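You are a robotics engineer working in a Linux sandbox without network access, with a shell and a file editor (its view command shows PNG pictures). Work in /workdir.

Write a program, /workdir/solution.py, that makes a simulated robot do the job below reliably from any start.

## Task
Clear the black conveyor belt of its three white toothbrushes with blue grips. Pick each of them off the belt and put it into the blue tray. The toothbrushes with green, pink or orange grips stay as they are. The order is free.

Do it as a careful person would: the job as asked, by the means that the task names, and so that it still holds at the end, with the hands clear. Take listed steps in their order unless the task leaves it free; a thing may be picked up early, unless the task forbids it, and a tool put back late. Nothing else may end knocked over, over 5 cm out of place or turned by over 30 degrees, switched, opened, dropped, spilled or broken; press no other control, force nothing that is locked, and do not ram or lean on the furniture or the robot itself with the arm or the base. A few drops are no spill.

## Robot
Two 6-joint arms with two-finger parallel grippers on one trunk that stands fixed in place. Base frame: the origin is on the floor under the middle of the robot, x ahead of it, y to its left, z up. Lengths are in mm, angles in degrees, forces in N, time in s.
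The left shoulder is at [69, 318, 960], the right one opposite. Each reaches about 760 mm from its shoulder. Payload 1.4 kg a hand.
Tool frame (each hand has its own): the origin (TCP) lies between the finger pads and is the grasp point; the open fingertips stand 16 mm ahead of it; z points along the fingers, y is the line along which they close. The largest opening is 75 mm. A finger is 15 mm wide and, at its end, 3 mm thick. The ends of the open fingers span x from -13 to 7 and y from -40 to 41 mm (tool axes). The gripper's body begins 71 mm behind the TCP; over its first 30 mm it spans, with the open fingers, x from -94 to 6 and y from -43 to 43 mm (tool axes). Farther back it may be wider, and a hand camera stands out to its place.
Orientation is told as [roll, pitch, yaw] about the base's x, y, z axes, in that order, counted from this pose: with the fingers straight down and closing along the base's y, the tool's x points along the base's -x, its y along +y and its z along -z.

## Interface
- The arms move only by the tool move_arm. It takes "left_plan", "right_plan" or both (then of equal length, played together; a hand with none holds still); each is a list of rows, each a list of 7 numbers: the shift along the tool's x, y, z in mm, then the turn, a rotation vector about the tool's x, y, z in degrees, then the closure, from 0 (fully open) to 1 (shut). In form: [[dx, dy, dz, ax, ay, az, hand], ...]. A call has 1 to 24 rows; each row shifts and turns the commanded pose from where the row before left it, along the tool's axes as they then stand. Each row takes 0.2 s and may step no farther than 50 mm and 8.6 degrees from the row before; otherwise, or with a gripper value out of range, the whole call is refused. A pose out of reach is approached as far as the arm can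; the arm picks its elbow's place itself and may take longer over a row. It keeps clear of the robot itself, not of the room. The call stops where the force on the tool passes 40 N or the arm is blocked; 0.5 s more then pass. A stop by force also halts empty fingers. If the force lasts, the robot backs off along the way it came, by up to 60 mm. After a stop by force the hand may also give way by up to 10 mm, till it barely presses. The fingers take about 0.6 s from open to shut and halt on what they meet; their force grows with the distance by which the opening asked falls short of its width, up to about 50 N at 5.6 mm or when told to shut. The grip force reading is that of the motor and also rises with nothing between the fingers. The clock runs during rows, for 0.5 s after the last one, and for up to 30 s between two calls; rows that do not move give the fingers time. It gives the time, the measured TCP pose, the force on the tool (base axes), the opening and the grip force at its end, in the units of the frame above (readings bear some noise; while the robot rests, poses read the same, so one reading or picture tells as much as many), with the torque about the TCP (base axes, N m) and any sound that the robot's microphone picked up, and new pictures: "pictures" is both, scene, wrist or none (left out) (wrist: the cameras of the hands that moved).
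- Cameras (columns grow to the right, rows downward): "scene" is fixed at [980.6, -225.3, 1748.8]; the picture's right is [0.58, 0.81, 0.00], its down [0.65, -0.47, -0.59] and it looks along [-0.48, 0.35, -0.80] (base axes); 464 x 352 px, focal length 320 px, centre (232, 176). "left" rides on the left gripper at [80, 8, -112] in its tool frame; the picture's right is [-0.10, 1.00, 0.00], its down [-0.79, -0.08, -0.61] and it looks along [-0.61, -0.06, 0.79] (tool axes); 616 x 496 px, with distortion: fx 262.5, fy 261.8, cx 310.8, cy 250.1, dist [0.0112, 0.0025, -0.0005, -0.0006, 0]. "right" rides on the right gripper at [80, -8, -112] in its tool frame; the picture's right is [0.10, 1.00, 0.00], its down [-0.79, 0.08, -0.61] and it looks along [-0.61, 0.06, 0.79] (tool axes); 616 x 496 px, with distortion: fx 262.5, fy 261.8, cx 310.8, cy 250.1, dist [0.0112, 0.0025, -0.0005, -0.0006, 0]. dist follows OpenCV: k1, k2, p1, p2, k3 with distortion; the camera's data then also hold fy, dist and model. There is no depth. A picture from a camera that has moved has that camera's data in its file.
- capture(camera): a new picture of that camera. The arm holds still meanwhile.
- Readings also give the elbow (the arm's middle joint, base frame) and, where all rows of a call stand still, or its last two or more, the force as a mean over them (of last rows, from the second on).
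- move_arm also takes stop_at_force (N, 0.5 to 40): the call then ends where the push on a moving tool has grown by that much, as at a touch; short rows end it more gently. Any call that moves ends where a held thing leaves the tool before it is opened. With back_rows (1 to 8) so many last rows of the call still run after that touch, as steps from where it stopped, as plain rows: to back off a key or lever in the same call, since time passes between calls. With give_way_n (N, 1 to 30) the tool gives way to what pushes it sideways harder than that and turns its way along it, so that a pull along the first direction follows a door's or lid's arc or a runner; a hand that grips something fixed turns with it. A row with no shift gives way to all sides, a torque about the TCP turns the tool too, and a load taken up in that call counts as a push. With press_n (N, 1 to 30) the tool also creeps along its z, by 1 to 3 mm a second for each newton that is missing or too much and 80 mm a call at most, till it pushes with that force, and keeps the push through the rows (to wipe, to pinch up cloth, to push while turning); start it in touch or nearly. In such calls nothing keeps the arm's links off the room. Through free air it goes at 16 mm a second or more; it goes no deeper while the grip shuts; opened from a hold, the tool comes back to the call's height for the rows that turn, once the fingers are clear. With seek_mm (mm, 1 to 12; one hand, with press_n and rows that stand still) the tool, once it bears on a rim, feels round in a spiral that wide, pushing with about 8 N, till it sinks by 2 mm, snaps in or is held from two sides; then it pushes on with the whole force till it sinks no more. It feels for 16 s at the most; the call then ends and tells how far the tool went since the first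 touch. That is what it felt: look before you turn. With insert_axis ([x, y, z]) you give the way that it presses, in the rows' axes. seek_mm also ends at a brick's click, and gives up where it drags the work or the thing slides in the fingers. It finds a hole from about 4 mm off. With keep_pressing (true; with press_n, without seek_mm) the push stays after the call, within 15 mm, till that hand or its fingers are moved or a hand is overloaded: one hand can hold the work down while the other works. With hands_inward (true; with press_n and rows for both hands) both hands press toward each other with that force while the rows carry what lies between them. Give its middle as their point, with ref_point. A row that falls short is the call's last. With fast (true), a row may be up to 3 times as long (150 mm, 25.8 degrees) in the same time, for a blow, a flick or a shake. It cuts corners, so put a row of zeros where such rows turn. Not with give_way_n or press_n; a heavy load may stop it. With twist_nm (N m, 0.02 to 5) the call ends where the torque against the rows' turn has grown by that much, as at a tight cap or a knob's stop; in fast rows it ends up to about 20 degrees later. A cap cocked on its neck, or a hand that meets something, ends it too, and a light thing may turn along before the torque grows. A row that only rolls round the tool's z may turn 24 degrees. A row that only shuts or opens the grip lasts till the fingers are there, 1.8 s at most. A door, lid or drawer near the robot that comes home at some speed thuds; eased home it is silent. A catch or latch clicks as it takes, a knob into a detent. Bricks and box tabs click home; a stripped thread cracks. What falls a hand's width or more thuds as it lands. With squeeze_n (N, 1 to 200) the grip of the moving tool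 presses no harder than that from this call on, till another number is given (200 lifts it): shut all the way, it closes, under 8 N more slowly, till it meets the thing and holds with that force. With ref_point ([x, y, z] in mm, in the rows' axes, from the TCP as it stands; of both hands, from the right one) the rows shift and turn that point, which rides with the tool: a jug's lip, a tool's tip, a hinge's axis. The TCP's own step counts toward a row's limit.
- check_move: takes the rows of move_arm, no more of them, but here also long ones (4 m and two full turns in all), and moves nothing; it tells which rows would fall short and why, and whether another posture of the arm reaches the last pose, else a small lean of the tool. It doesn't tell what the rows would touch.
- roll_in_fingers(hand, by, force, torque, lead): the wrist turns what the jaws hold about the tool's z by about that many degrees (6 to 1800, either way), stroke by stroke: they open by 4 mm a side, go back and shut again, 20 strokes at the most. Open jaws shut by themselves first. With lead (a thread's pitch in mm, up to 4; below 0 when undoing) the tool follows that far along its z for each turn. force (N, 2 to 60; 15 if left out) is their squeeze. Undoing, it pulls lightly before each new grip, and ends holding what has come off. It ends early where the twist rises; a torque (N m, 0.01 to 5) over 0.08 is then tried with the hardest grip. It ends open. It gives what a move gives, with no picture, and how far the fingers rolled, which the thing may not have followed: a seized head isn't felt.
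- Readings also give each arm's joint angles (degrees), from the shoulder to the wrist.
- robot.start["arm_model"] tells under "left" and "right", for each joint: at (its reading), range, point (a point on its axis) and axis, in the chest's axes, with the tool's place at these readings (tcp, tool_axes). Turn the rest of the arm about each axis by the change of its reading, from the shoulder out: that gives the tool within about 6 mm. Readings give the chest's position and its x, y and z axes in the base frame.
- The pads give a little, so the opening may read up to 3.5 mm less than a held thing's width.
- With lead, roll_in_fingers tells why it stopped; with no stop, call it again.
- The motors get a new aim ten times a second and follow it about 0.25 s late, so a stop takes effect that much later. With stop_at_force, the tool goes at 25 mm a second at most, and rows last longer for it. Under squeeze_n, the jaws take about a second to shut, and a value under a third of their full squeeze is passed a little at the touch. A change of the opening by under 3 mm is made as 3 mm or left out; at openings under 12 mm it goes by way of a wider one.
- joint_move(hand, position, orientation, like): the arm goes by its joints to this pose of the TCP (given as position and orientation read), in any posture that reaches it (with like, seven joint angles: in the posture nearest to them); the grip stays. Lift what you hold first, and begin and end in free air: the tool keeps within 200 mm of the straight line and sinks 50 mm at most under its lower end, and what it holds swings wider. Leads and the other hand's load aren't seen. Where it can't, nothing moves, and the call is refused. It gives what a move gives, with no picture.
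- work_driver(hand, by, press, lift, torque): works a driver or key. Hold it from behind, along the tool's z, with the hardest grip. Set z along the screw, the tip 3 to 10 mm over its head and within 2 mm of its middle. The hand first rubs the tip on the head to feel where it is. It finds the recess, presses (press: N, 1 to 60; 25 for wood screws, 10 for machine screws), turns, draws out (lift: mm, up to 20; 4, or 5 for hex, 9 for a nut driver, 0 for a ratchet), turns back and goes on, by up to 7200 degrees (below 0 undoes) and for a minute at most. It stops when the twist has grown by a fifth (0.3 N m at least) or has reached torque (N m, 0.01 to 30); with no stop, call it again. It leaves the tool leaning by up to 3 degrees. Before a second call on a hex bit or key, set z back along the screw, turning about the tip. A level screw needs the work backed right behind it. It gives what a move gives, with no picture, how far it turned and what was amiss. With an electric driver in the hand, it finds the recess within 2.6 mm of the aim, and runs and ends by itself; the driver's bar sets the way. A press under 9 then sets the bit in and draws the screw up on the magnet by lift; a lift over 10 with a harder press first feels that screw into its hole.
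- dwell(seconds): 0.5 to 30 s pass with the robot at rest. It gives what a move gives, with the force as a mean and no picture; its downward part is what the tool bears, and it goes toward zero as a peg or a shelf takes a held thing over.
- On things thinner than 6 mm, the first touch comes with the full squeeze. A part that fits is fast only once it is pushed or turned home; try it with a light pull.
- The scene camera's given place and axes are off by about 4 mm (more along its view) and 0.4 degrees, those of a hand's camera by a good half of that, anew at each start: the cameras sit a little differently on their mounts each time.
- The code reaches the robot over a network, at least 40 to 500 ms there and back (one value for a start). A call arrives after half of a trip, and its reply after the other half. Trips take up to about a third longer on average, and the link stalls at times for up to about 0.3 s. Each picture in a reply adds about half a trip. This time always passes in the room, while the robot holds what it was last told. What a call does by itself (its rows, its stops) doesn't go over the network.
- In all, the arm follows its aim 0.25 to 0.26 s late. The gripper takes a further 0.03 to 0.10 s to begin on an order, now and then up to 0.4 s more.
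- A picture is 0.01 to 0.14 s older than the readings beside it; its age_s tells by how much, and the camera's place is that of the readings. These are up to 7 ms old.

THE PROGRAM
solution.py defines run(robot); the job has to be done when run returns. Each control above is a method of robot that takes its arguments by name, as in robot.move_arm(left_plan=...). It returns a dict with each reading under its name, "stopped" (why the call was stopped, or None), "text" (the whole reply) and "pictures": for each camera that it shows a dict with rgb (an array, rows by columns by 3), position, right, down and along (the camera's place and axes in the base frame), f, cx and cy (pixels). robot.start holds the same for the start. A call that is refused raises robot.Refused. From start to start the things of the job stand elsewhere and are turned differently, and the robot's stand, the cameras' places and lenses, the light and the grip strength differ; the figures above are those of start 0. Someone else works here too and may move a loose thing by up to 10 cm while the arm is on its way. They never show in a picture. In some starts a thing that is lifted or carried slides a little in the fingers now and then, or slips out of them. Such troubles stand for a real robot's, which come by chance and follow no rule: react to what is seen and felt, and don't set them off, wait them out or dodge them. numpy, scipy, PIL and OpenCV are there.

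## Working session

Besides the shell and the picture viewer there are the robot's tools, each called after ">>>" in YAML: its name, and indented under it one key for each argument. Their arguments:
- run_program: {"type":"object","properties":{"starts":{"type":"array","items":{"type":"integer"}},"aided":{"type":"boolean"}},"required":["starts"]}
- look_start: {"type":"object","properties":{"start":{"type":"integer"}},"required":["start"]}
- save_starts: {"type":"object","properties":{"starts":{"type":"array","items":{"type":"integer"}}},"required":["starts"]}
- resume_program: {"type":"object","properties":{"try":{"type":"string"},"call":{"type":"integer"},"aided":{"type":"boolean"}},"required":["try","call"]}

Start 0 reads:
time_s: 0.0
left_position: [190.8, 627.8, 890.6]
left_orientation: [1.3, -0.7, 0.1]
left_wrist_force: [-1.6, 0.2, 0.0]
left_moment: [-0.02, 0.0, 0.02]
left_grip_width: 75.0
left_gripper_force: 0.0
left_joint angles: [-62.0, 23.1, 0.0, 97.1, 58.3, 90.0, -61.8]
left_elbow: [118.1, 409.0, 1203.0]
right_position: [396.9, -298.0, 884.4]
right_orientation: [0.4, 0.1, 0.5]
right_wrist_force: [0.0, 0.6, 0.1]
right_moment: [0.01, -0.02, -0.01]
right_grip_width: 75.0
right_gripper_force: 0.1
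right_joint angles: [0.2, 26.8, 0.0, 93.3, 60.0, 89.6, -0.3]
right_elbow: [198.8, -300.1, 1196.1]
chest position: [0.1, -0.0, 960.1]
chest axes: [[1.0, 0.0, 0.0], [0.0, 1.0, 0.0], [0.0, 0.0, 1.0]]
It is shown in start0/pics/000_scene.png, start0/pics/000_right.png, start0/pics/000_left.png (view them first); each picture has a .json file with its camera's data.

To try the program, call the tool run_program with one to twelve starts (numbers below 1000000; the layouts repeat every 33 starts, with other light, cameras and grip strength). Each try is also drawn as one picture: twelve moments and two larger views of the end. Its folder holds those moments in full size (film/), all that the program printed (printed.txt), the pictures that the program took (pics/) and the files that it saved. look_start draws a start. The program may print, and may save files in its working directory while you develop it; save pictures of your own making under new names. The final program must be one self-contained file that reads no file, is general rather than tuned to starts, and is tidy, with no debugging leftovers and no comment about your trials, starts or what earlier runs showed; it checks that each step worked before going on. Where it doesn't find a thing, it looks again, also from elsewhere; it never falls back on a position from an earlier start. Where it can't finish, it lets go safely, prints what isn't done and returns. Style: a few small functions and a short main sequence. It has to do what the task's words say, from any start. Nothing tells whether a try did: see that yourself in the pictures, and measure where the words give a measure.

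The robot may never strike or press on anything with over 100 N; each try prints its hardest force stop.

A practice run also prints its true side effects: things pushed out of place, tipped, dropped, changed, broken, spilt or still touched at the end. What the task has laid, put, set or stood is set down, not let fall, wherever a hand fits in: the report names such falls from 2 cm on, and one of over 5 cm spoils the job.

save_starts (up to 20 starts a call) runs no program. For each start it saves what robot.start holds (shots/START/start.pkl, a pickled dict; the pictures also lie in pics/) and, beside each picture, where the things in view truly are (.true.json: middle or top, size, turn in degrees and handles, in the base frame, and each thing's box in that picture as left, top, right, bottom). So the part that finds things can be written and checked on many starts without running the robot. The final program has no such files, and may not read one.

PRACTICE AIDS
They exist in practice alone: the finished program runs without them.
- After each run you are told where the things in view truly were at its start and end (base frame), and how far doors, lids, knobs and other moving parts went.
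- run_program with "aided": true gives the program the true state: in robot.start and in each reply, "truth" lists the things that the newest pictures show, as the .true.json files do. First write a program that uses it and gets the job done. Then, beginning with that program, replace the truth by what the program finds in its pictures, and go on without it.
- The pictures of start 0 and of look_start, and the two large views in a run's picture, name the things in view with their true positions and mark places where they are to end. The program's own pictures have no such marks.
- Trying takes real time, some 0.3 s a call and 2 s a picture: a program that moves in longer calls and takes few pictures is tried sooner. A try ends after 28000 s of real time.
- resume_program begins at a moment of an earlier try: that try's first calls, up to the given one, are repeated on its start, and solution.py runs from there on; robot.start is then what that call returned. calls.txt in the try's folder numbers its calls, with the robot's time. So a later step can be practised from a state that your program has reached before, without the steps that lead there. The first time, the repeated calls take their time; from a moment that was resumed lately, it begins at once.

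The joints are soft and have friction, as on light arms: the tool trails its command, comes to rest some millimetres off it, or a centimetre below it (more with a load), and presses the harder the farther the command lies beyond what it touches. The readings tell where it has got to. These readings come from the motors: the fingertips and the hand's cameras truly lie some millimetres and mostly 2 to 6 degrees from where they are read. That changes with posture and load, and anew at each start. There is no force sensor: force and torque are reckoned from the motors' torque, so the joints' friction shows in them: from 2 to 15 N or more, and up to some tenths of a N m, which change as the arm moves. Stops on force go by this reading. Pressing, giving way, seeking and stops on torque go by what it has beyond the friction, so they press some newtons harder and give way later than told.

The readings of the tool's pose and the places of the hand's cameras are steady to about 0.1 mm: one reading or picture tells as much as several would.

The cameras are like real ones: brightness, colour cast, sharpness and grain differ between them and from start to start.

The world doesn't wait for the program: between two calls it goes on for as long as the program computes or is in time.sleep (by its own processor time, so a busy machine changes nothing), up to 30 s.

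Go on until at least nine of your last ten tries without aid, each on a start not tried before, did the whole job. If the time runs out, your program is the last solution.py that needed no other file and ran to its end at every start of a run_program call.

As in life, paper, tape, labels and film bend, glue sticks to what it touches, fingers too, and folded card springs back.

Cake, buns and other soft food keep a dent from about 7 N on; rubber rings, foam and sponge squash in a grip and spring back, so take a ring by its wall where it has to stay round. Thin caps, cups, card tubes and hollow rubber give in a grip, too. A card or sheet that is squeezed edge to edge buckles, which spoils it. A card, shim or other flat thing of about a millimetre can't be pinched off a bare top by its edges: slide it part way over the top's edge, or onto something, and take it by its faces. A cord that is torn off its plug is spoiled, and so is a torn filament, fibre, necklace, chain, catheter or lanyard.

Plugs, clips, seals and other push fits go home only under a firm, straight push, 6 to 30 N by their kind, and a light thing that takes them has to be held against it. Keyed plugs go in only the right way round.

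```bash
cd /workdir; ls -laR . | head -50; cat start0/pics/*.json; nproc; free -g; python3 -c "import cv2, scipy, numpy; print(cv2.__version__, scipy.__version__, numpy.__version__)"; pip list 2>/dev/null
```

```text
.:
total 16
drwxr-xr-x  4 agent agent 4096 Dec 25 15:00 .
drwxr-xr-x 22 root  root  4096 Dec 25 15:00 ..
drwxr-xr-x  2 agent agent 4096 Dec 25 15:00 pics
drwxr-xr-x  3 agent agent 4096 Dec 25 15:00 start0

./pics:
total 8
drwxr-xr-x 2 agent agent 4096 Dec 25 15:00 .
drwxr-xr-x 4 agent agent 4096 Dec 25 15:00 ..

./start0:
total 12
drwxr-xr-x 3 agent agent 4096 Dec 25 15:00 .
drwxr-xr-x 4 agent agent 4096 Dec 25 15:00 ..
drwxr-xr-x 2 agent agent 4096 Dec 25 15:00 pics

./start0/pics:
total 1052
drwxr-xr-x 2 agent agent   4096 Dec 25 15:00 .
drwxr-xr-x 3 agent agent   4096 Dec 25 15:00 ..
-rw-r--r-- 1 agent agent    273 Jan  1  1970 000_left.json
-rw-r--r-- 1 agent agent 353166 Jan  1  1970 000_left.png
-rw-r--r-- 1 agent agent    274 Jan  1  1970 000_right.json
-rw-r--r-- 1 agent agent 437974 Jan  1  1970 000_right.png
-rw-r--r-- 1 agent agent    195 Jan  1  1970 000_scene.json
-rw-r--r-- 1 agent agent 258271 Jan  1  1970 000_scene.png
{"position": [109.4, 633.1, 1001.1], "right": [0.0949, 0.9952, 0.022], "down": [0.7789, -0.088, 0.621], "along": [0.6199, -0.0418, -0.7835], "f": 262.5, "cx": 310.8, "cy": 250.1, "fy": 261.8, "dist": [0.0112, 0.0025, -0.0005, -0.0006, 0], "model": "radial", "age_s": 0.024}{"position": [316.7, -307.4, 997.4], "right": [-0.1053, 0.9944, 0.0055], "down": [0.7863, 0.0799, 0.6127], "along": [0.6088, 0.0688, -0.7903], "f": 262.5, "cx": 310.8, "cy": 250.1, "fy": 261.8, "dist": [0.0112, 0.0025, -0.0005, -0.0006, 0], "model": "radial", "age_s": 0.04}{"position": [980.6, -225.3, 1748.8], "right": [0.5838, 0.8119, 0.0], "down": [0.6525,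 -0.4692, -0.595], "along": [-0.4831, 0.3474, -0.8037], "f": 320.1, "cx": 232.0, "cy": 176.0, "age_s": 0.097}2
               total        used        free      shared  buff/cache   available
Mem:               3           0           3           0           0           3
Swap:              0           0           0
4.12.0 1.16.1 2.3.5
```

View /workdir/start0/pics/000_scene.png

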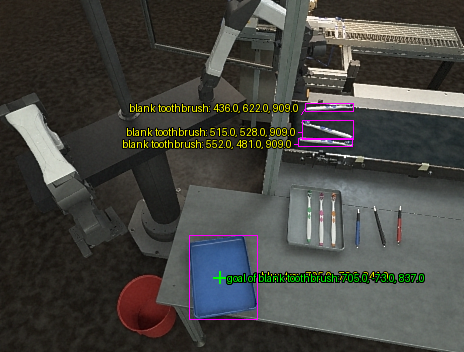

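View /workdir/start0/pics/000_right.png

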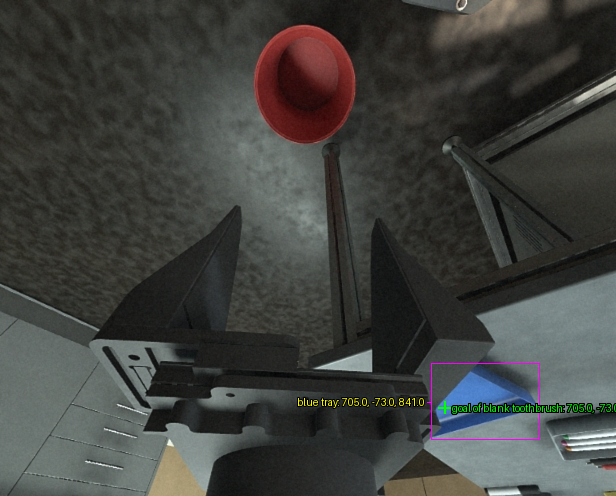

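View /workdir/start0/pics/000_left.png

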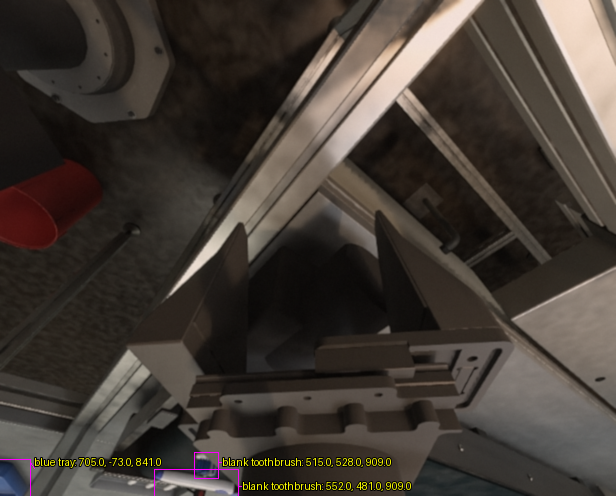

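>>> save_starts:
  starts: [0,1,2,3,4,5,6,7,8,9,10,11,12,13,14,15,16,17,18,19]

```text
shots/0: start.pkl, pics/000_scene.true.json, pics/000_right.true.json, pics/000_left.true.json
shots/1: start.pkl, pics/000_scene.true.json, pics/000_right.true.json, pics/000_left.true.json
shots/2: start.pkl, pics/000_scene.true.json, pics/000_right.true.json, pics/000_left.true.json
shots/3: start.pkl, pics/000_scene.true.json, pics/000_right.true.json, pics/000_left.true.json
shots/4: start.pkl, pics/000_scene.true.json, pics/000_right.true.json, pics/000_left.true.json
shots/5: start.pkl, pics/000_scene.true.json, pics/000_right.true.json, pics/000_left.true.json
shots/6: start.pkl, pics/000_scene.true.json, pics/000_right.true.json, pics/000_left.true.json
shots/7: start.pkl, pics/000_scene.true.json, pics/000_right.true.json, pics/000_left.true.json
shots/8: start.pkl, pics/000_scene.true.json, pics/000_right.true.json, pics/000_left.true.json
shots/9: start.pkl, pics/000_scene.true.json, pics/000_right.true.json, pics/000_left.true.json
shots/10: start.pkl, pics/000_scene.true.json, pics/000_right.true.json, pics/000_left.true.json
shots/11: start.pkl, pics/000_scene.true.json, pics/000_right.true.json, pics/000_left.true.json
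shots/12: start.pkl, pics/000_scene.true.json, pics/000_right.true.json, pics/000_left.true.json
shots/13: start.pkl, pics/000_scene.true.json, pics/000_right.true.json, pics/000_left.true.json
shots/14: start.pkl, pics/000_scene.true.json, pics/000_right.true.json, pics/000_left.true.json
shots/15: start.pkl, pics/000_scene.true.json, pics/000_right.true.json, pics/000_left.true.json
shots/16: start.pkl, pics/000_scene.true.json, pics/000_right.true.json, pics/000_left.true.json
shots/17: start.pkl, pics/000_scene.true.json, pics/000_right.true.json, pics/000_left.true.json
shots/18: start.pkl, pics/000_scene.true.json, pics/000_right.true.json, pics/000_left.true.json
shots/19: start.pkl, pics/000_scene.true.json, pics/000_right.true.json, pics/000_left.true.json
```

>>> look_start:
  start: 1

```text
time_s: 0.0
left_position: [158.7, 537.6, 884.3]
left_orientation: [-0.5, 0.5, 0.1]
left_wrist_force: [0.5, 0.9, 0.0]
left_moment: [0.0, 0.02, 0.03]
left_grip_width: 75.1
left_gripper_force: 0.1
left_joint angles: [-58.9, 6.0, 0.0, 120.7, 53.9, 90.2, -58.8]
left_elbow: [85.1, 340.9, 1223.1]
right_position: [397.6, -300.1, 884.6]
right_orientation: [0.4, -0.2, 0.1]
right_wrist_force: [-0.1, -0.2, -0.2]
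right_moment: [0.01, 0.0, -0.03]
right_grip_width: 75.1
right_gripper_force: 0.0
right_joint angles: [-0.2, 26.7, 0.0, 93.4, 59.7, 89.6, -0.3]
right_elbow: [199.0, -300.1, 1196.0]
chest position: [0.0, 0.1, 960.1]
chest axes: [[1.0, 0.0, 0.0], [0.0, 1.0, 0.0], [0.0, 0.0, 1.0]]
pictures: runs/002_start1/pics/000_scene.png, runs/002_start1/pics/000_right.png, runs/002_start1/pics/000_left.png
```

```bash
cd /workdir; ls -R shots/0; for f in shots/0/pics/*.true.json; do echo $f; cat $f; echo; done; python3 -c "
import pickle
d=pickle.load(open('shots/0/start.pkl','rb'))
for k,v in d.items():
    if k!='pictures': print(k,':',v)
for k,v in d['pictures'].items(): print(k,{a:(b if a!='rgb' else b.shape) for a,b in v.items()})
"
```

```text
shots/0:
pics
start.pkl

shots/0/pics:
000_left.json
000_left.png
000_left.true.json
000_right.json
000_right.png
000_right.true.json
000_scene.json
000_scene.png
000_scene.true.json
shots/0/pics/000_left.true.json
{"time_s": 0.0, "things": [{"name": "blank toothbrush", "centre": [552.0, 481.0, 909.0], "size": [186.0, 14.0, 18.0], "yaw": 45.0, "tilt": 0, "foot_top_z": [900.0, 918.0], "box": [154, 469, 238, 498]}, {"name": "blue tray", "centre": [705.0, -73.0, 841.0], "size": [170.0, 215.0, 22.0], "yaw": -117.0, "tilt": 0, "foot_top_z": [830.0, 852.0], "box": [-7, 459, 30, 507]}, {"name": "blank toothbrush", "centre": [515.0, 528.0, 909.0], "size": [186.0, 14.0, 18.0], "yaw": -150.0, "tilt": 0, "foot_top_z": [900.0, 918.0], "box": [194, 452, 218, 478]}, {"name": "blank toothbrush", "centre": [436.0, 622.0, 909.0], "size": [186.0, 14.0, 18.0], "yaw": 59.0, "tilt": 0, "foot_top_z": [900.0, 918.0]}]}
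shots/0/pics/000_right.true.json
{"time_s": 0.0, "things": [{"name": "blank toothbrush", "centre": [552.0, 481.0, 909.0], "size": [186.0, 14.0, 18.0], "yaw": 45.0, "tilt": 0, "foot_top_z": [900.0, 918.0]}, {"name": "blue tray", "centre": [705.0, -73.0, 841.0], "size": [170.0, 215.0, 22.0], "yaw": -117.0, "tilt": 0, "foot_top_z": [830.0, 852.0], "box": [431, 363, 539, 439]}, {"name": "blank toothbrush", "centre": [515.0, 528.0, 909.0], "size": [186.0, 14.0, 18.0], "yaw": -150.0, "tilt": 0, "foot_top_z": [900.0, 918.0]}, {"name": "blank toothbrush", "centre": [436.0, 622.0, 909.0], "size": [186.0, 14.0, 18.0], "yaw": 59.0, "tilt": 0, "foot_top_z": [900.0, 918.0]}]}
shots/0/pics/000_scene.true.json
{"time_s": 0.0, "things": [{"name": "blank toothbrush", "centre": [552.0, 481.0, 909.0], "size": [186.0, 14.0, 18.0], "yaw": 45.0, "tilt": 0, "foot_top_z": [900.0, 918.0], "box": [298, 138, 352, 146]}, {"name": "blue tray", "centre": [705.0, -73.0, 841.0], "size": [170.0, 215.0, 22.0], "yaw": -117.0, "tilt": 0, "foot_top_z": [830.0, 852.0], "box": [189, 235, 257, 319]}, {"name": "blank toothbrush", "centre": [515.0, 528.0, 909.0], "size": [186.0, 14.0, 18.0], "yaw": -150.0, "tilt": 0, "foot_top_z": [900.0, 918.0], "box": [302, 120, 353, 139]}, {"name": "blank toothbrush", "centre": [436.0, 622.0, 909.0], "size": [186.0, 14.0, 18.0], "yaw": 59.0, "tilt": 0, "foot_top_z": [900.0, 918.0], "box": [305, 103, 353, 111]}]}
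stopped : None
text : time_s: 0.0
left_position: [190.8, 627.8, 890.6]
left_orientation: [1.3, -0.7, 0.1]
left_wrist_force: [-1.6, 0.2, 0.0]
left_moment: [-0.02, 0.0, 0.02]
left_grip_width: 75.0
left_gripper_force: 0.0
left_joint angles: [-62.0, 23.1, 0.0, 97.1, 58.3, 90.0, -61.8]
left_elbow: [118.1, 409.0, 1203.0]
right_position: [396.9, -298.0, 884.4]
right_orientation: [0.4, 0.1, 0.5]
right_wrist_force: [0.0, 0.6, 0.1]
right_moment: [0.01, -0.02, -0.01]
right_grip_width: 75.0
right_gripper_force: 0.1
right_joint angles: [0.2, 26.8, 0.0, 93.3, 60.0, 89.6, -0.3]
right_elbow: [198.8, -300.1, 1196.1]
chest position: [0.1, -0.0, 960.1]
chest axes: [[1.0, 0.0, 0.0], [0.0, 1.0, 0.0], [0.0, 0.0, 1.0]]
time_s : 0.0
left_position : [190.8, 627.8, 890.6]
left_orientation : [1.3, -0.7, 0.1]
left_wrist_force : [-1.6, 0.2, 0.0]
left_moment : [-0.02, 0.0, 0.02]
left_grip_width : 75.0
left_gripper_force : 0.0
left_joint angles : [-62.0, 23.1, 0.0, 97.1, 58.3, 90.0, -61.8]
left_elbow : [118.1, 409.0, 1203.0]
right_position : [396.9, -298.0, 884.4]
right_orientation : [0.4, 0.1, 0.5]
right_wrist_force : [0.0, 0.6, 0.1]
right_moment : [0.01, -0.02, -0.01]
right_grip_width : 75.0
right_gripper_force : 0.1
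right_joint angles : [0.2, 26.8, 0.0, 93.3, 60.0, 89.6, -0.3]
right_elbow : [198.8, -300.1, 1196.1]
chest position : [0.1, -0.0, 960.1]
chest axes : [[1.0, 0.0, 0.0], [0.0, 1.0, 0.0], [0.0, 0.0, 1.0]]
arm_model : {'left': {'at': [-61.97, 23.12, 0.0, 97.11, 58.31, 89.98, -61.82], 'range': [[-148.0, 173.0], [-88.0, 118.0], [0.0, 0.0], [2.0, 175.0], [-88.0, 88.0], [2.0, 178.0], [-118.0, 118.0]], 'point': [[60.0, 300.0, -40.9], [69.4, 317.6, 0.0], [69.4, 317.6, 0.0], [118.1, 409.2, 242.8], [231.8, 622.7, 171.3], [251.2, 659.2, 98.3], [233.1, 625.1, 62.0]], 'axis': [[0.0, 0.0, -1.0], [-0.8827, 0.4699, 0.0], [0.0, 0.0, 0.0], [-0.8827, 0.4699, 0.0], [-0.8827, 0.4699, 0.0], [0.4698, 0.8824, 0.0253], [-0.0122, -0.0222, 0.9997]], 'slides': [False, False, False, False, False, False, False], 'tcp': [190.7, 627.9, -69.5], 'tool_axes': [[-0.9999, -0.0024, -0.0122], [-0.0027, 0.9998, 0.0222], [0.0122, 0.0222, -0.9997]]}, 'right': {'at': [0.17, 26.81, 0.0, 93.27, 59.97, 89.6, -0.28], 'range': [[-148.0, 173.0], [-88.0, 118.0], [0.0, 0.0], [2.0, 175.0], [-88.0, 88.0], [2.0, 178.0], [-118.0, 118.0]], 'point': [[60.0, -300.0, -40.9], [80.0, -299.9, 0.0], [80.0, -299.9, 0.0], [199.1, -299.6, 235.6], [441.1, -298.8, 164.7], [480.6, -298.7, 90.7], [441.0, -298.6, 55.4]], 'axis': [[0.0, 0.0, 1.0], [-0.003, 1.0, 0.0], [0.0, 0.0, 0.0], [-0.003, 1.0, 0.0], [-0.003, 1.0, 0.0], [-1.0, -0.003, 0.001], [-0.001, 0.0069, -1.0]], 'slides': [False, False, False, False, False, False, False], 'tcp': [396.9, -298.0, -75.5], 'tool_axes': [[-1.0, -0.0079, 0.0009], [-0.0079, 0.9999, 0.0069], [-0.001, 0.0069, -1.0]]}}
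scene {'position': array([ 980.6, -225.3, 1748.8]), 'right': array([0.5838, 0.8119, 0.    ]), 'down': array([ 0.6525, -0.4692, -0.595 ]), 'along': array([-0.4831,  0.3474, -0.8037]), 'f': 320.1, 'cx': 232.0, 'cy': 176.0, 'age_s': 0.097, 'rgb': (352, 464, 3)}
right {'position': array([ 316.7, -307.4,  997.4]), 'right': array([-0.1053,  0.9944,  0.0055]), 'down': array([0.7863, 0.0799, 0.6127]), 'along': array([ 0.6088,  0.0688, -0.7903]), 'f': 262.5, 'cx': 310.8, 'cy': 250.1, 'fy': 261.8, 'dist': array([ 0.0112,  0.0025, -0.0005, -0.0006,  0.    ]), 'model': 'radial', 'age_s': 0.04, 'rgb': (496, 616, 3)}
left {'position': array([ 109.4,  633.1, 1001.1]), 'right': array([0.0949, 0.9952, 0.022 ]), 'down': array([ 0.7789, -0.088 ,  0.621 ]), 'along': array([ 0.6199, -0.0418, -0.7835]), 'f': 262.5, 'cx': 310.8, 'cy': 250.1, 'fy': 261.8, 'dist': array([ 0.0112,  0.0025, -0.0005, -0.0006,  0.    ]), 'model': 'radial', 'age_s': 0.024, 'rgb': (496, 616, 3)}
```

>>> save_starts:
  starts: [20,21,22,23,24,25,26,27,28,29,30,31,32]

```text
shots/20: start.pkl, pics/000_scene.true.json, pics/000_right.true.json, pics/000_left.true.json
shots/21: start.pkl, pics/000_scene.true.json, pics/000_right.true.json, pics/000_left.true.json
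shots/22: start.pkl, pics/000_scene.true.json, pics/000_right.true.json, pics/000_left.true.json
shots/23: start.pkl, pics/000_scene.true.json, pics/000_right.true.json, pics/000_left.true.json
shots/24: start.pkl, pics/000_scene.true.json, pics/000_right.true.json, pics/000_left.true.json
shots/25: start.pkl, pics/000_scene.true.json, pics/000_right.true.json, pics/000_left.true.json
shots/26: start.pkl, pics/000_scene.true.json, pics/000_right.true.json, pics/000_left.true.json
shots/27: start.pkl, pics/000_scene.true.json, pics/000_right.true.json, pics/000_left.true.json
shots/28: start.pkl, pics/000_scene.true.json, pics/000_right.true.json, pics/000_left.true.json
shots/29: start.pkl, pics/000_scene.true.json, pics/000_right.true.json, pics/000_left.true.json
shots/30: start.pkl, pics/000_scene.true.json, pics/000_right.true.json, pics/000_left.true.json
shots/31: start.pkl, pics/000_scene.true.json, pics/000_right.true.json, pics/000_left.true.json
start 32: the simulator could not run this start; take another
```

```bash
cd /workdir; cat > /tmp/ov.py <<'E'
import pickle, json, numpy as np, cv2
ims=[]
for s in range(32):
    d=pickle.load(open(f'shots/{s}/start.pkl','rb'))
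    t=json.load(open(f'shots/{s}/pics/000_scene.true.json'))
    p=d['pictures']['scene']
    print(s,'L',d['left_position'],d['left_orientation'],'R',d['right_position'],'cam',p['position'],p['along'],p['f'],p['rgb'].shape)
    for th in t['things']: print('     ',th['name'],th['centre'],th['size'],th['yaw'],th['foot_top_z'])
    im=p['rgb'][:,:,::-1].copy()
    cv2.putText(im,str(s),(5,20),0,0.7,(0,255,255),2)
    ims.append(cv2.resize(im,(464,352)))
for k in range(0,32,12):
    a=ims[k:k+12]
    while len(a)<12: a.append(np.zeros_like(ims[0]))
    cv2.imwrite(f'/tmp/ov{k//12}.png',np.vstack([np.hstack(a[i:i+4]) for i in range(0,12,4)]))
E
python3 /tmp/ov.py
```

```text
0 L [190.8, 627.8, 890.6] [1.3, -0.7, 0.1] R [396.9, -298.0, 884.4] cam [ 980.6 -225.3 1748.8] [-0.4831  0.3474 -0.8037] 320.1 (352, 464, 3)
      blank toothbrush [552.0, 481.0, 909.0] [186.0, 14.0, 18.0] 45.0 [900.0, 918.0]
      blue tray [705.0, -73.0, 841.0] [170.0, 215.0, 22.0] -117.0 [830.0, 852.0]
      blank toothbrush [515.0, 528.0, 909.0] [186.0, 14.0, 18.0] -150.0 [900.0, 918.0]
      blank toothbrush [436.0, 622.0, 909.0] [186.0, 14.0, 18.0] 59.0 [900.0, 918.0]
1 L [158.7, 537.6, 884.3] [-0.5, 0.5, 0.1] R [397.6, -300.1, 884.6] cam [ 987.9  -72.8 1795.9] [-0.558   0.2691 -0.785 ] 455.4 (352, 464, 3)
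      blank toothbrush [574.0, 506.0, 909.0] [186.0, 14.0, 18.0] -133.0 [900.0, 918.0]
      blue tray [518.0, 12.0, 841.0] [170.0, 215.0, 22.0] -150.0 [830.0, 852.0]
      blank toothbrush [384.0, 571.0, 909.0] [186.0, 14.0, 18.0] 37.0 [900.0, 918.0]
      blank toothbrush [486.0, 537.0, 909.0] [186.0, 14.0, 18.0] 24.0 [900.0, 918.0]
2 L [160.6, 542.0, 888.7] [1.2, -0.3, 0.2] R [394.8, -303.4, 884.6] cam [1223.2  428.8 1491.3] [-0.8044 -0.2578 -0.5353] 431.5 (352, 464, 3)
      blank toothbrush [547.0, 427.0, 909.0] [186.0, 14.0, 18.0] 42.0 [900.0, 918.0]
      blue tray [584.0, -55.0, 841.0] [170.0, 215.0, 22.0] -159.0 [830.0, 852.0]
      blank toothbrush [509.0, 453.0, 909.0] [186.0, 14.0, 18.0] 45.0 [900.0, 918.0]
      blank toothbrush [483.0, 500.0, 909.0] [186.0, 14.0, 18.0] 37.0 [900.0, 918.0]
3 L [187.1, 546.1, 918.5] [4.1, -6.0, -2.5] R [396.8, -300.7, 884.5] cam [ 725.8  796.5 1702.7] [-0.2988 -0.537  -0.7889] 405.4 (352, 464, 3)
      blank toothbrush [533.0, 492.0, 909.0] [186.0, 14.0, 18.0] -138.0 [900.0, 918.0]
      blue tray [611.0, -58.0, 841.0] [170.0, 215.0, 22.0] 76.0 [830.0, 852.0]
      blank toothbrush [408.0, 564.0, 909.0] [186.0, 14.0, 18.0] -134.0 [900.0, 918.0]
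      blank toothbrush [431.0, 530.0, 909.0] [186.0, 14.0, 18.0] 45.0 [900.0, 918.0]
4 L [398.1, 301.0, 885.2] [0.4, -0.3, -0.3] R [396.3, -301.2, 884.2] cam [1074.3  378.5 1785.4] [-0.5533 -0.1942 -0.81  ] 399.9 (352, 464, 3)
      blank toothbrush [516.0, 445.0, 909.0] [186.0, 14.0, 18.0] 45.0 [900.0, 918.0]
      blue tray [614.0, -158.0, 841.0] [170.0, 215.0, 22.0] 9.0 [830.0, 852.0]
      blank toothbrush [547.0, 537.0, 909.0] [186.0, 14.0, 18.0] 46.0 [900.0, 918.0]
      blank toothbrush [507.0, 544.0, 909.0] [186.0, 14.0, 18.0] -138.0 [900.0, 918.0]
      blank green-grip toothbrush [686.0, 220.0, 843.0] [186.0, 14.0, 18.0] 135.0 [834.0, 852.0]
      grey tray [701.0, 232.0, 841.0] [170.0, 215.0, 22.0] 45.0 [830.0, 852.0]
      blank pink-grip toothbrush [717.0, 243.0, 843.0] [186.0, 14.0, 18.0] 135.0 [834.0, 852.0]
      blank orange-grip toothbrush [742.0, 272.0, 843.0] [186.0, 14.0, 18.0] 134.0 [834.0, 852.0]
      pen [808.0, 317.0, 835.0] [142.0, 12.0, 10.0] 129.0 [830.0, 840.0]
5 L [158.5, 537.3, 980.6] [-0.5, 0.6, 0.1] R [399.3, -298.2, 884.7] cam [1177.2  528.2 1520.6] [-0.7653 -0.3268 -0.5545] 391.8 (352, 464, 3)
      blank toothbrush [494.0, 474.0, 909.0] [186.0, 14.0, 18.0] -151.0 [900.0, 918.0]
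      blue tray [624.0, -55.0, 841.0] [170.0, 215.0, 22.0] 7.0 [830.0, 852.0]
      blank toothbrush [473.0, 532.0, 909.0] [186.0, 14.0, 18.0] 46.0 [900.0, 918.0]
      blank toothbrush [379.0, 574.0, 909.0] [186.0, 14.0, 18.0] 37.0 [900.0, 918.0]
6 L [158.1, 538.1, 981.4] [-0.4, 0.8, 0.2] R [397.4, -300.9, 884.3] cam [ 114.1 1068.3 1573. ] [ 0.3536 -0.713  -0.6055] 437.7 (352, 464, 3)
      blank toothbrush [556.0, 561.0, 909.0] [186.0, 14.0, 18.0] 41.0 [900.0, 918.0]
      blue tray [505.0, 27.0, 841.0] [170.0, 215.0, 22.0] 56.0 [830.0, 852.0]
      blank toothbrush [487.0, 616.0, 909.0] [186.0, 14.0, 18.0] 38.0 [900.0, 918.0]
      blank toothbrush [378.0, 640.0, 909.0] [186.0, 14.0, 18.0] 50.0 [900.0, 918.0]
7 L [157.6, 537.8, 980.9] [-0.4, 0.8, 0.1] R [396.8, -299.5, 884.3] cam [ 153.2 1003.5 1640.4] [ 0.3038 -0.6899 -0.6571] 446.4 (352, 464, 3)
      blank toothbrush [491.0, 460.0, 909.0] [186.0, 14.0, 18.0] -125.0 [900.0, 918.0]
      blue tray [526.0, 21.0, 841.0] [170.0, 215.0, 22.0] -82.0 [830.0, 852.0]
      blank toothbrush [481.0, 526.0, 909.0] [186.0, 14.0, 18.0] -137.0 [900.0, 918.0]
      blank toothbrush [473.0, 595.0, 909.0] [186.0, 14.0, 18.0] 59.0 [900.0, 918.0]
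8 L [160.7, 538.7, 893.6] [0.3, -0.5, 0.3] R [397.3, -300.0, 884.4] cam [ 291.4 -473.8 1743.5] [ 0.2108  0.5775 -0.7887] 303.2 (352, 464, 3)
      blank toothbrush [576.0, 394.0, 909.0] [186.0, 14.0, 18.0] -131.0 [900.0, 918.0]
      blue tray [694.0, -82.0, 841.0] [170.0, 215.0, 22.0] 101.0 [830.0, 852.0]
      blank toothbrush [501.0, 457.0, 909.0] [186.0, 14.0, 18.0] 31.0 [900.0, 918.0]
      blank toothbrush [486.0, 555.0, 909.0] [186.0, 14.0, 18.0] 39.0 [900.0, 918.0]
9 L [157.8, 540.5, 888.8] [0.6, 0.0, 0.1] R [397.4, -299.4, 884.3] cam [ 114.8  841.2 1788.5] [ 0.3415 -0.5368 -0.7715] 463.0 (352, 464, 3)
      blank toothbrush [577.0, 485.0, 909.0] [186.0, 14.0, 18.0] -119.0 [900.0, 918.0]
      blue tray [549.0, 35.0, 841.0] [170.0, 215.0, 22.0] -65.0 [830.0, 852.0]
      blank toothbrush [508.0, 538.0, 909.0] [186.0, 14.0, 18.0] -121.0 [900.0, 918.0]
      blank toothbrush [415.0, 547.0, 909.0] [186.0, 14.0, 18.0] -148.0 [900.0, 918.0]
10 L [191.9, 625.4, 889.8] [0.6, -0.7, -0.2] R [397.1, -300.7, 884.5] cam [1333.9  270.8 1514.7] [-0.8563 -0.0705 -0.5117] 361.0 (352, 464, 3)
      blank toothbrush [552.0, 481.0, 909.0] [186.0, 14.0, 18.0] 45.0 [900.0, 918.0]
      blue tray [648.0, -118.0, 841.0] [170.0, 215.0, 22.0] -124.0 [830.0, 852.0]
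      blank toothbrush [541.0, 564.0, 909.0] [186.0, 14.0, 18.0] 60.0 [900.0, 918.0]
      blank toothbrush [483.0, 626.0, 909.0] [186.0, 14.0, 18.0] -135.0 [900.0, 918.0]
11 L [158.2, 537.9, 980.8] [-0.4, 0.7, 0.2] R [396.5, -300.3, 884.5] cam [1004.8  424.  1820.7] [-0.5616 -0.1764 -0.8084] 391.7 (352, 464, 3)
      blank toothbrush [508.0, 494.0, 909.0] [186.0, 14.0, 18.0] 71.0 [900.0, 919.0]
      blue tray [657.0, -40.0, 841.0] [170.0, 215.0, 22.0] 16.0 [830.0, 852.0]
      blank toothbrush [438.0, 523.0, 909.0] [186.0, 14.0, 18.0] 45.0 [900.0, 918.0]
      blank toothbrush [419.0, 630.0, 909.0] [186.0, 14.0, 18.0] 78.0 [900.0, 918.0]
12 L [160.9, 538.4, 885.2] [-0.3, -0.2, 0.2] R [398.6, -297.5, 884.6] cam [  85.4 1104.5 2002.3] [ 0.2824 -0.6175 -0.7341] 483.6 (352, 464, 3)
      blank toothbrush [552.0, 410.0, 909.0] [186.0, 14.0, 18.0] 45.0 [900.0, 918.0]
      blue tray [564.0, -4.0, 841.0] [170.0, 215.0, 22.0] 153.0 [830.0, 852.0]
      blank toothbrush [501.0, 450.0, 909.0] [186.0, 14.0, 18.0] 53.0 [900.0, 918.0]
      blank toothbrush [486.0, 561.0, 909.0] [186.0, 14.0, 18.0] 47.0 [900.0, 918.0]
13 L [397.3, 299.5, 885.7] [0.5, -0.2, -0.6] R [399.8, -302.6, 884.5] cam [ 996.7  493.2 1716.3] [-0.6178 -0.2373 -0.7497] 480.2 (352, 464, 3)
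      blank toothbrush [509.0, 438.0, 909.0] [186.0, 14.0, 18.0] -120.0 [900.0, 918.0]
      blue tray [509.0, 11.0, 841.0] [170.0, 215.0, 22.0] -28.0 [830.0, 852.0]
      blank toothbrush [474.0, 488.0, 909.0] [186.0, 14.0, 18.0] 45.0 [900.0, 918.0]
      blank toothbrush [400.0, 550.0, 909.0] [186.0, 14.0, 18.0] -95.0 [900.0, 918.0]
      blank green-grip toothbrush [622.0, 236.0, 843.0] [186.0, 14.0, 18.0] 135.0 [834.0, 852.0]
      grey tray [637.0, 248.0, 841.0] [170.0, 215.0, 22.0] 45.0 [830.0, 852.0]
      blank pink-grip toothbrush [653.0, 259.0, 843.0] [186.0, 14.0, 18.0] 135.0 [834.0, 852.0]
      blank orange-grip toothbrush [678.0, 288.0, 843.0] [186.0, 14.0, 18.0] 134.0 [834.0, 852.0]
14 L [157.6, 537.9, 985.6] [-0.4, 0.9, 0.3] R [399.3, -302.7, 884.5] cam [1123.4  686.3 1541.8] [-0.6906 -0.4235 -0.5862] 438.6 (352, 464, 3)
      blank toothbrush [513.0, 474.0, 909.0] [186.0, 14.0, 18.0] -135.0 [900.0, 918.0]
      blue tray [632.0, 10.0, 841.0] [170.0, 215.0, 22.0] -125.0 [830.0, 852.0]
      blank toothbrush [491.0, 554.0, 909.0] [186.0, 14.0, 18.0] -123.0 [900.0, 918.0]
      blank toothbrush [375.0, 599.0, 909.0] [186.0, 14.0, 18.0] 48.0 [900.0, 918.0]
15 L [160.3, 540.7, 889.5] [0.9, -0.2, 0.0] R [394.3, -302.7, 884.2] cam [1228.9  176.8 1660.7] [-0.7828  0.0604 -0.6194] 415.3 (352, 464, 3)
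      blank toothbrush [548.0, 487.0, 909.0] [186.0, 14.0, 18.0] -121.0 [900.0, 918.0]
      blue tray [515.0, -54.0, 841.0] [170.0, 215.0, 22.0] 159.0 [830.0, 852.0]
      blank toothbrush [547.0, 591.0, 909.0] [186.0, 14.0, 18.0] -135.0 [900.0, 918.0]
      blank toothbrush [466.0, 600.0, 909.0] [186.0, 14.0, 18.0] 57.0 [900.0, 918.0]
16 L [161.1, 538.5, 892.0] [0.3, -0.4, 0.0] R [399.0, -299.4, 884.4] cam [1265.2  197.1 1508.1] [-0.8561  0.0155 -0.5166] 396.0 (352, 464, 3)
      blank toothbrush [453.0, 549.0, 909.0] [186.0, 14.0, 18.0] 38.0 [900.0, 918.0]
      blue tray [576.0, -45.0, 841.0] [170.0, 215.0, 22.0] -71.0 [830.0, 852.0]
      blank toothbrush [474.0, 488.0, 909.0] [186.0, 14.0, 18.0] 45.0 [900.0, 918.0]
      blank toothbrush [419.0, 597.0, 909.0] [186.0, 14.0, 18.0] -127.0 [900.0, 918.0]
17 L [161.2, 538.7, 892.1] [0.2, -0.4, 0.0] R [399.6, -300.6, 887.6] cam [1260.2  525.7 1540.7] [-0.7988 -0.244  -0.5499] 410.2 (352, 464, 3)
      blank toothbrush [578.0, 463.0, 909.0] [186.0, 14.0, 18.0] -139.0 [900.0, 918.0]
      blue tray [540.0, -52.0, 841.0] [170.0, 215.0, 22.0] 166.0 [830.0, 852.0]
      blank toothbrush [489.0, 476.0, 909.0] [186.0, 14.0, 18.0] -111.0 [900.0, 918.0]
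      blank toothbrush [487.0, 640.0, 909.0] [186.0, 14.0, 18.0] 39.0 [900.0, 918.0]
18 L [159.9, 540.2, 888.7] [0.6, -0.1, 0.1] R [394.9, -302.4, 884.9] cam [ 467.2  801.9 1818.3] [-0.096  -0.5197 -0.8489] 349.2 (352, 464, 3)
      blank toothbrush [510.0, 439.0, 909.0] [186.0, 14.0, 18.0] 50.0 [900.0, 918.0]
      blue tray [578.0, 15.0, 841.0] [170.0, 215.0, 22.0] 47.0 [830.0, 852.0]
      blank toothbrush [498.0, 488.0, 909.0] [186.0, 14.0, 18.0] -136.0 [900.0, 918.0]
      blank toothbrush [383.0, 564.0, 909.0] [186.0, 14.0, 18.0] -123.0 [900.0, 918.0]
19 L [157.6, 537.6, 979.8] [-0.3, 0.8, 0.1] R [394.1, -299.7, 884.6] cam [1192.7  347.2 1600.7] [-0.8043 -0.0822 -0.5885] 457.3 (352, 464, 3)
      blank toothbrush [489.0, 466.0, 909.0] [186.0, 14.0, 18.0] 42.0 [900.0, 918.0]
      blue tray [441.0, 13.0, 841.0] [170.0, 215.0, 22.0] 18.0 [830.0, 852.0]
      blank toothbrush [463.0, 544.0, 909.0] [186.0, 14.0, 18.0] -137.0 [900.0, 918.0]
      blank toothbrush [411.0, 579.0, 909.0] [186.0, 14.0, 18.0] -117.0 [900.0, 918.0]
20 L [160.0, 539.7, 884.8] [0.1, 0.3, 0.0] R [394.4, -300.6, 884.9] cam [1214.   225.6 1576.6] [-0.8119 -0.0359 -0.5826] 384.6 (352, 464, 3)
      blank toothbrush [542.0, 457.0, 909.0] [186.0, 14.0, 18.0] -145.0 [900.0, 918.0]
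      blue tray [585.0, -76.0, 841.0] [170.0, 215.0, 22.0] -13.0 [830.0, 852.0]
      blank toothbrush [462.0, 543.0, 909.0] [186.0, 14.0, 18.0] 37.0 [900.0, 918.0]
      blank toothbrush [390.0, 593.0, 909.0] [186.0, 14.0, 18.0] -128.0 [900.0, 918.0]
21 L [189.2, 615.8, 906.2] [-0.3, 0.3, 0.2] R [397.2, -300.5, 884.7] cam [ -11.9 1217.7 1910.5] [ 0.3579 -0.6403 -0.6797] 483.6 (352, 464, 3)
      blank toothbrush [586.0, 515.0, 909.0] [186.0, 14.0, 18.0] 42.0 [900.0, 918.0]
      blue tray [559.0, -22.0, 841.0] [170.0, 215.0, 22.0] 63.0 [830.0, 852.0]
      blank toothbrush [509.0, 523.0, 909.0] [186.0, 14.0, 18.0] 45.0 [900.0, 918.0]
      blank toothbrush [523.0, 651.0, 909.0] [186.0, 14.0, 18.0] 31.0 [900.0, 918.0]
22 L [157.8, 540.1, 888.2] [0.5, 0.0, 0.1] R [397.2, -301.0, 884.3] cam [   7.7 1192.9 1871.1] [ 0.3132 -0.673  -0.67  ] 483.6 (352, 464, 3)
      blank toothbrush [513.0, 441.0, 909.0] [186.0, 14.0, 18.0] 37.0 [900.0, 918.0]
      blue tray [543.0, -7.0, 841.0] [170.0, 215.0, 22.0] 148.0 [830.0, 852.0]
      blank toothbrush [470.0, 503.0, 909.0] [186.0, 14.0, 18.0] -157.0 [900.0, 918.0]
      blank toothbrush [394.0, 569.0, 909.0] [186.0, 14.0, 18.0] 45.0 [900.0, 918.0]
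23 L [155.3, 524.7, 895.8] [-2.5, 1.2, -0.1] R [398.3, -300.4, 884.7] cam [ 896.8 -278.6 1743.9] [-0.4614  0.438  -0.7715] 362.2 (352, 464, 3)
      blank toothbrush [587.0, 484.0, 909.0] [186.0, 14.0, 18.0] -128.0 [900.0, 918.0]
      blue tray [556.0, -21.0, 841.0] [170.0, 215.0, 22.0] -83.0 [830.0, 852.0]
      blank toothbrush [474.0, 488.0, 909.0] [186.0, 14.0, 18.0] 45.0 [900.0, 918.0]
      blank toothbrush [448.0, 624.0, 909.0] [186.0, 14.0, 18.0] 25.0 [900.0, 918.0]
24 L [159.7, 541.7, 880.9] [0.6, 0.4, -0.3] R [396.7, -302.9, 884.3] cam [1237.   129.1 1583.8] [-0.7916  0.1047 -0.602 ] 419.6 (352, 464, 3)
      blank toothbrush [527.0, 528.0, 909.0] [186.0, 14.0, 18.0] -153.0 [900.0, 918.0]
      blue tray [601.0, -3.0, 841.0] [170.0, 215.0, 22.0] -124.0 [830.0, 852.0]
      blank toothbrush [474.0, 559.0, 909.0] [186.0, 14.0, 18.0] 45.0 [900.0, 918.0]
      blank toothbrush [449.0, 609.0, 909.0] [186.0, 14.0, 18.0] 30.0 [900.0, 918.0]
25 L [161.6, 538.6, 889.6] [0.4, -0.5, -0.6] R [398.5, -299.8, 884.4] cam [-171.2  358.3 1763.8] [ 0.6006 -0.1337 -0.7883] 400.0 (352, 464, 3)
      blank toothbrush [632.0, 478.0, 909.0] [186.0, 14.0, 18.0] 67.0 [900.0, 918.0]
      blue tray [667.0, -56.0, 841.0] [170.0, 215.0, 22.0] 144.0 [830.0, 852.0]
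      blank toothbrush [547.0, 504.0, 909.0] [186.0, 14.0, 18.0] -126.0 [900.0, 918.0]
      blank toothbrush [493.0, 590.0, 909.0] [186.0, 14.0, 18.0] 29.0 [900.0, 918.0]
26 L [161.9, 538.4, 887.3] [-0.2, -0.7, -0.5] R [399.2, -298.7, 884.7] cam [1298.2   36.  1505.1] [-0.8437  0.1838 -0.5043] 424.1 (352, 464, 3)
      blank toothbrush [587.0, 529.0, 909.0] [186.0, 14.0, 18.0] -143.0 [900.0, 918.0]
      blue tray [560.0, -24.0, 841.0] [170.0, 215.0, 22.0] 27.0 [830.0, 852.0]
      blank toothbrush [378.0, 585.0, 909.0] [186.0, 14.0, 18.0] 47.0 [900.0, 918.0]
      blank toothbrush [538.0, 559.0, 909.0] [186.0, 14.0, 18.0] 47.0 [900.0, 918.0]
27 L [158.5, 537.3, 885.8] [0.4, 0.2, -0.6] R [397.4, -299.1, 884.3] cam [1041.   575.1 1637.6] [-0.5901 -0.4031 -0.6995] 460.7 (352, 464, 3)
      blank toothbrush [570.0, 399.0, 909.0] [186.0, 14.0, 18.0] 35.0 [900.0, 918.0]
      blue tray [634.0, -74.0, 841.0] [170.0, 215.0, 22.0] 107.0 [830.0, 852.0]
      blank toothbrush [517.0, 455.0, 909.0] [186.0, 14.0, 18.0] -130.0 [900.0, 918.0]
      blank toothbrush [457.0, 504.0, 909.0] [186.0, 14.0, 18.0] 64.0 [900.0, 918.0]
28 L [156.3, 543.4, 980.8] [-0.3, 1.0, 0.2] R [399.6, -299.9, 884.4] cam [1092.3  684.4 2086.4] [-0.5232 -0.2915 -0.8008] 483.6 (352, 464, 3)
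      blank toothbrush [445.0, 516.0, 909.0] [186.0, 14.0, 18.0] 45.0 [900.0, 918.0]
      blue tray [482.0, 83.0, 841.0] [170.0, 215.0, 22.0] -169.0 [830.0, 852.0]
      blank toothbrush [408.0, 548.0, 909.0] [186.0, 14.0, 18.0] -127.0 [900.0, 918.0]
      blank toothbrush [396.0, 615.0, 909.0] [186.0, 14.0, 18.0] -135.0 [900.0, 918.0]
29 L [159.2, 539.5, 889.4] [0.0, 0.5, 0.1] R [397.4, -299.9, 884.5] cam [-135.1  475.  1794.5] [ 0.534  -0.2334 -0.8126] 361.8 (352, 464, 3)
      blank toothbrush [536.0, 462.0, 909.0] [186.0, 14.0, 18.0] -145.0 [900.0, 918.0]
      blue tray [619.0, -144.0, 841.0] [170.0, 215.0, 22.0] 7.0 [830.0, 852.0]
      blank toothbrush [458.0, 501.0, 909.0] [186.0, 14.0, 18.0] -128.0 [900.0, 918.0]
      blank toothbrush [438.0, 602.0, 909.0] [186.0, 14.0, 18.0] 74.0 [900.0, 918.0]
30 L [262.0, 543.3, 919.0] [3.9, -24.6, -8.8] R [396.8, -298.7, 884.1] cam [ 743.3  916.7 1706.8] [-0.3053 -0.5806 -0.7548] 348.2 (352, 464, 3)
      blank toothbrush [516.0, 445.0, 909.0] [186.0, 14.0, 18.0] 45.0 [900.0, 918.0]
      blue tray [506.0, 26.0, 841.0] [170.0, 215.0, 22.0] 153.0 [830.0, 852.0]
      blank toothbrush [506.0, 534.0, 909.0] [186.0, 14.0, 18.0] -131.0 [900.0, 918.0]
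      blank toothbrush [520.0, 624.0, 909.0] [186.0, 14.0, 18.0] 45.0 [900.0, 918.0]
31 L [245.0, 495.2, 921.3] [-8.7, -23.8, -4.0] R [397.4, -300.6, 884.5] cam [1066.3  638.1 1603.7] [-0.6357 -0.4147 -0.6511] 453.1 (352, 464, 3)
      blank toothbrush [552.0, 410.0, 909.0] [186.0, 14.0, 18.0] 45.0 [900.0, 918.0]
      blue tray [588.0, -55.0, 841.0] [170.0, 215.0, 22.0] -9.0 [830.0, 852.0]
      blank toothbrush [509.0, 453.0, 909.0] [186.0, 14.0, 18.0] 45.0 [900.0, 918.0]
      blank toothbrush [484.0, 567.0, 909.0] [186.0, 14.0, 18.0] -161.0 [900.0, 918.0]
```

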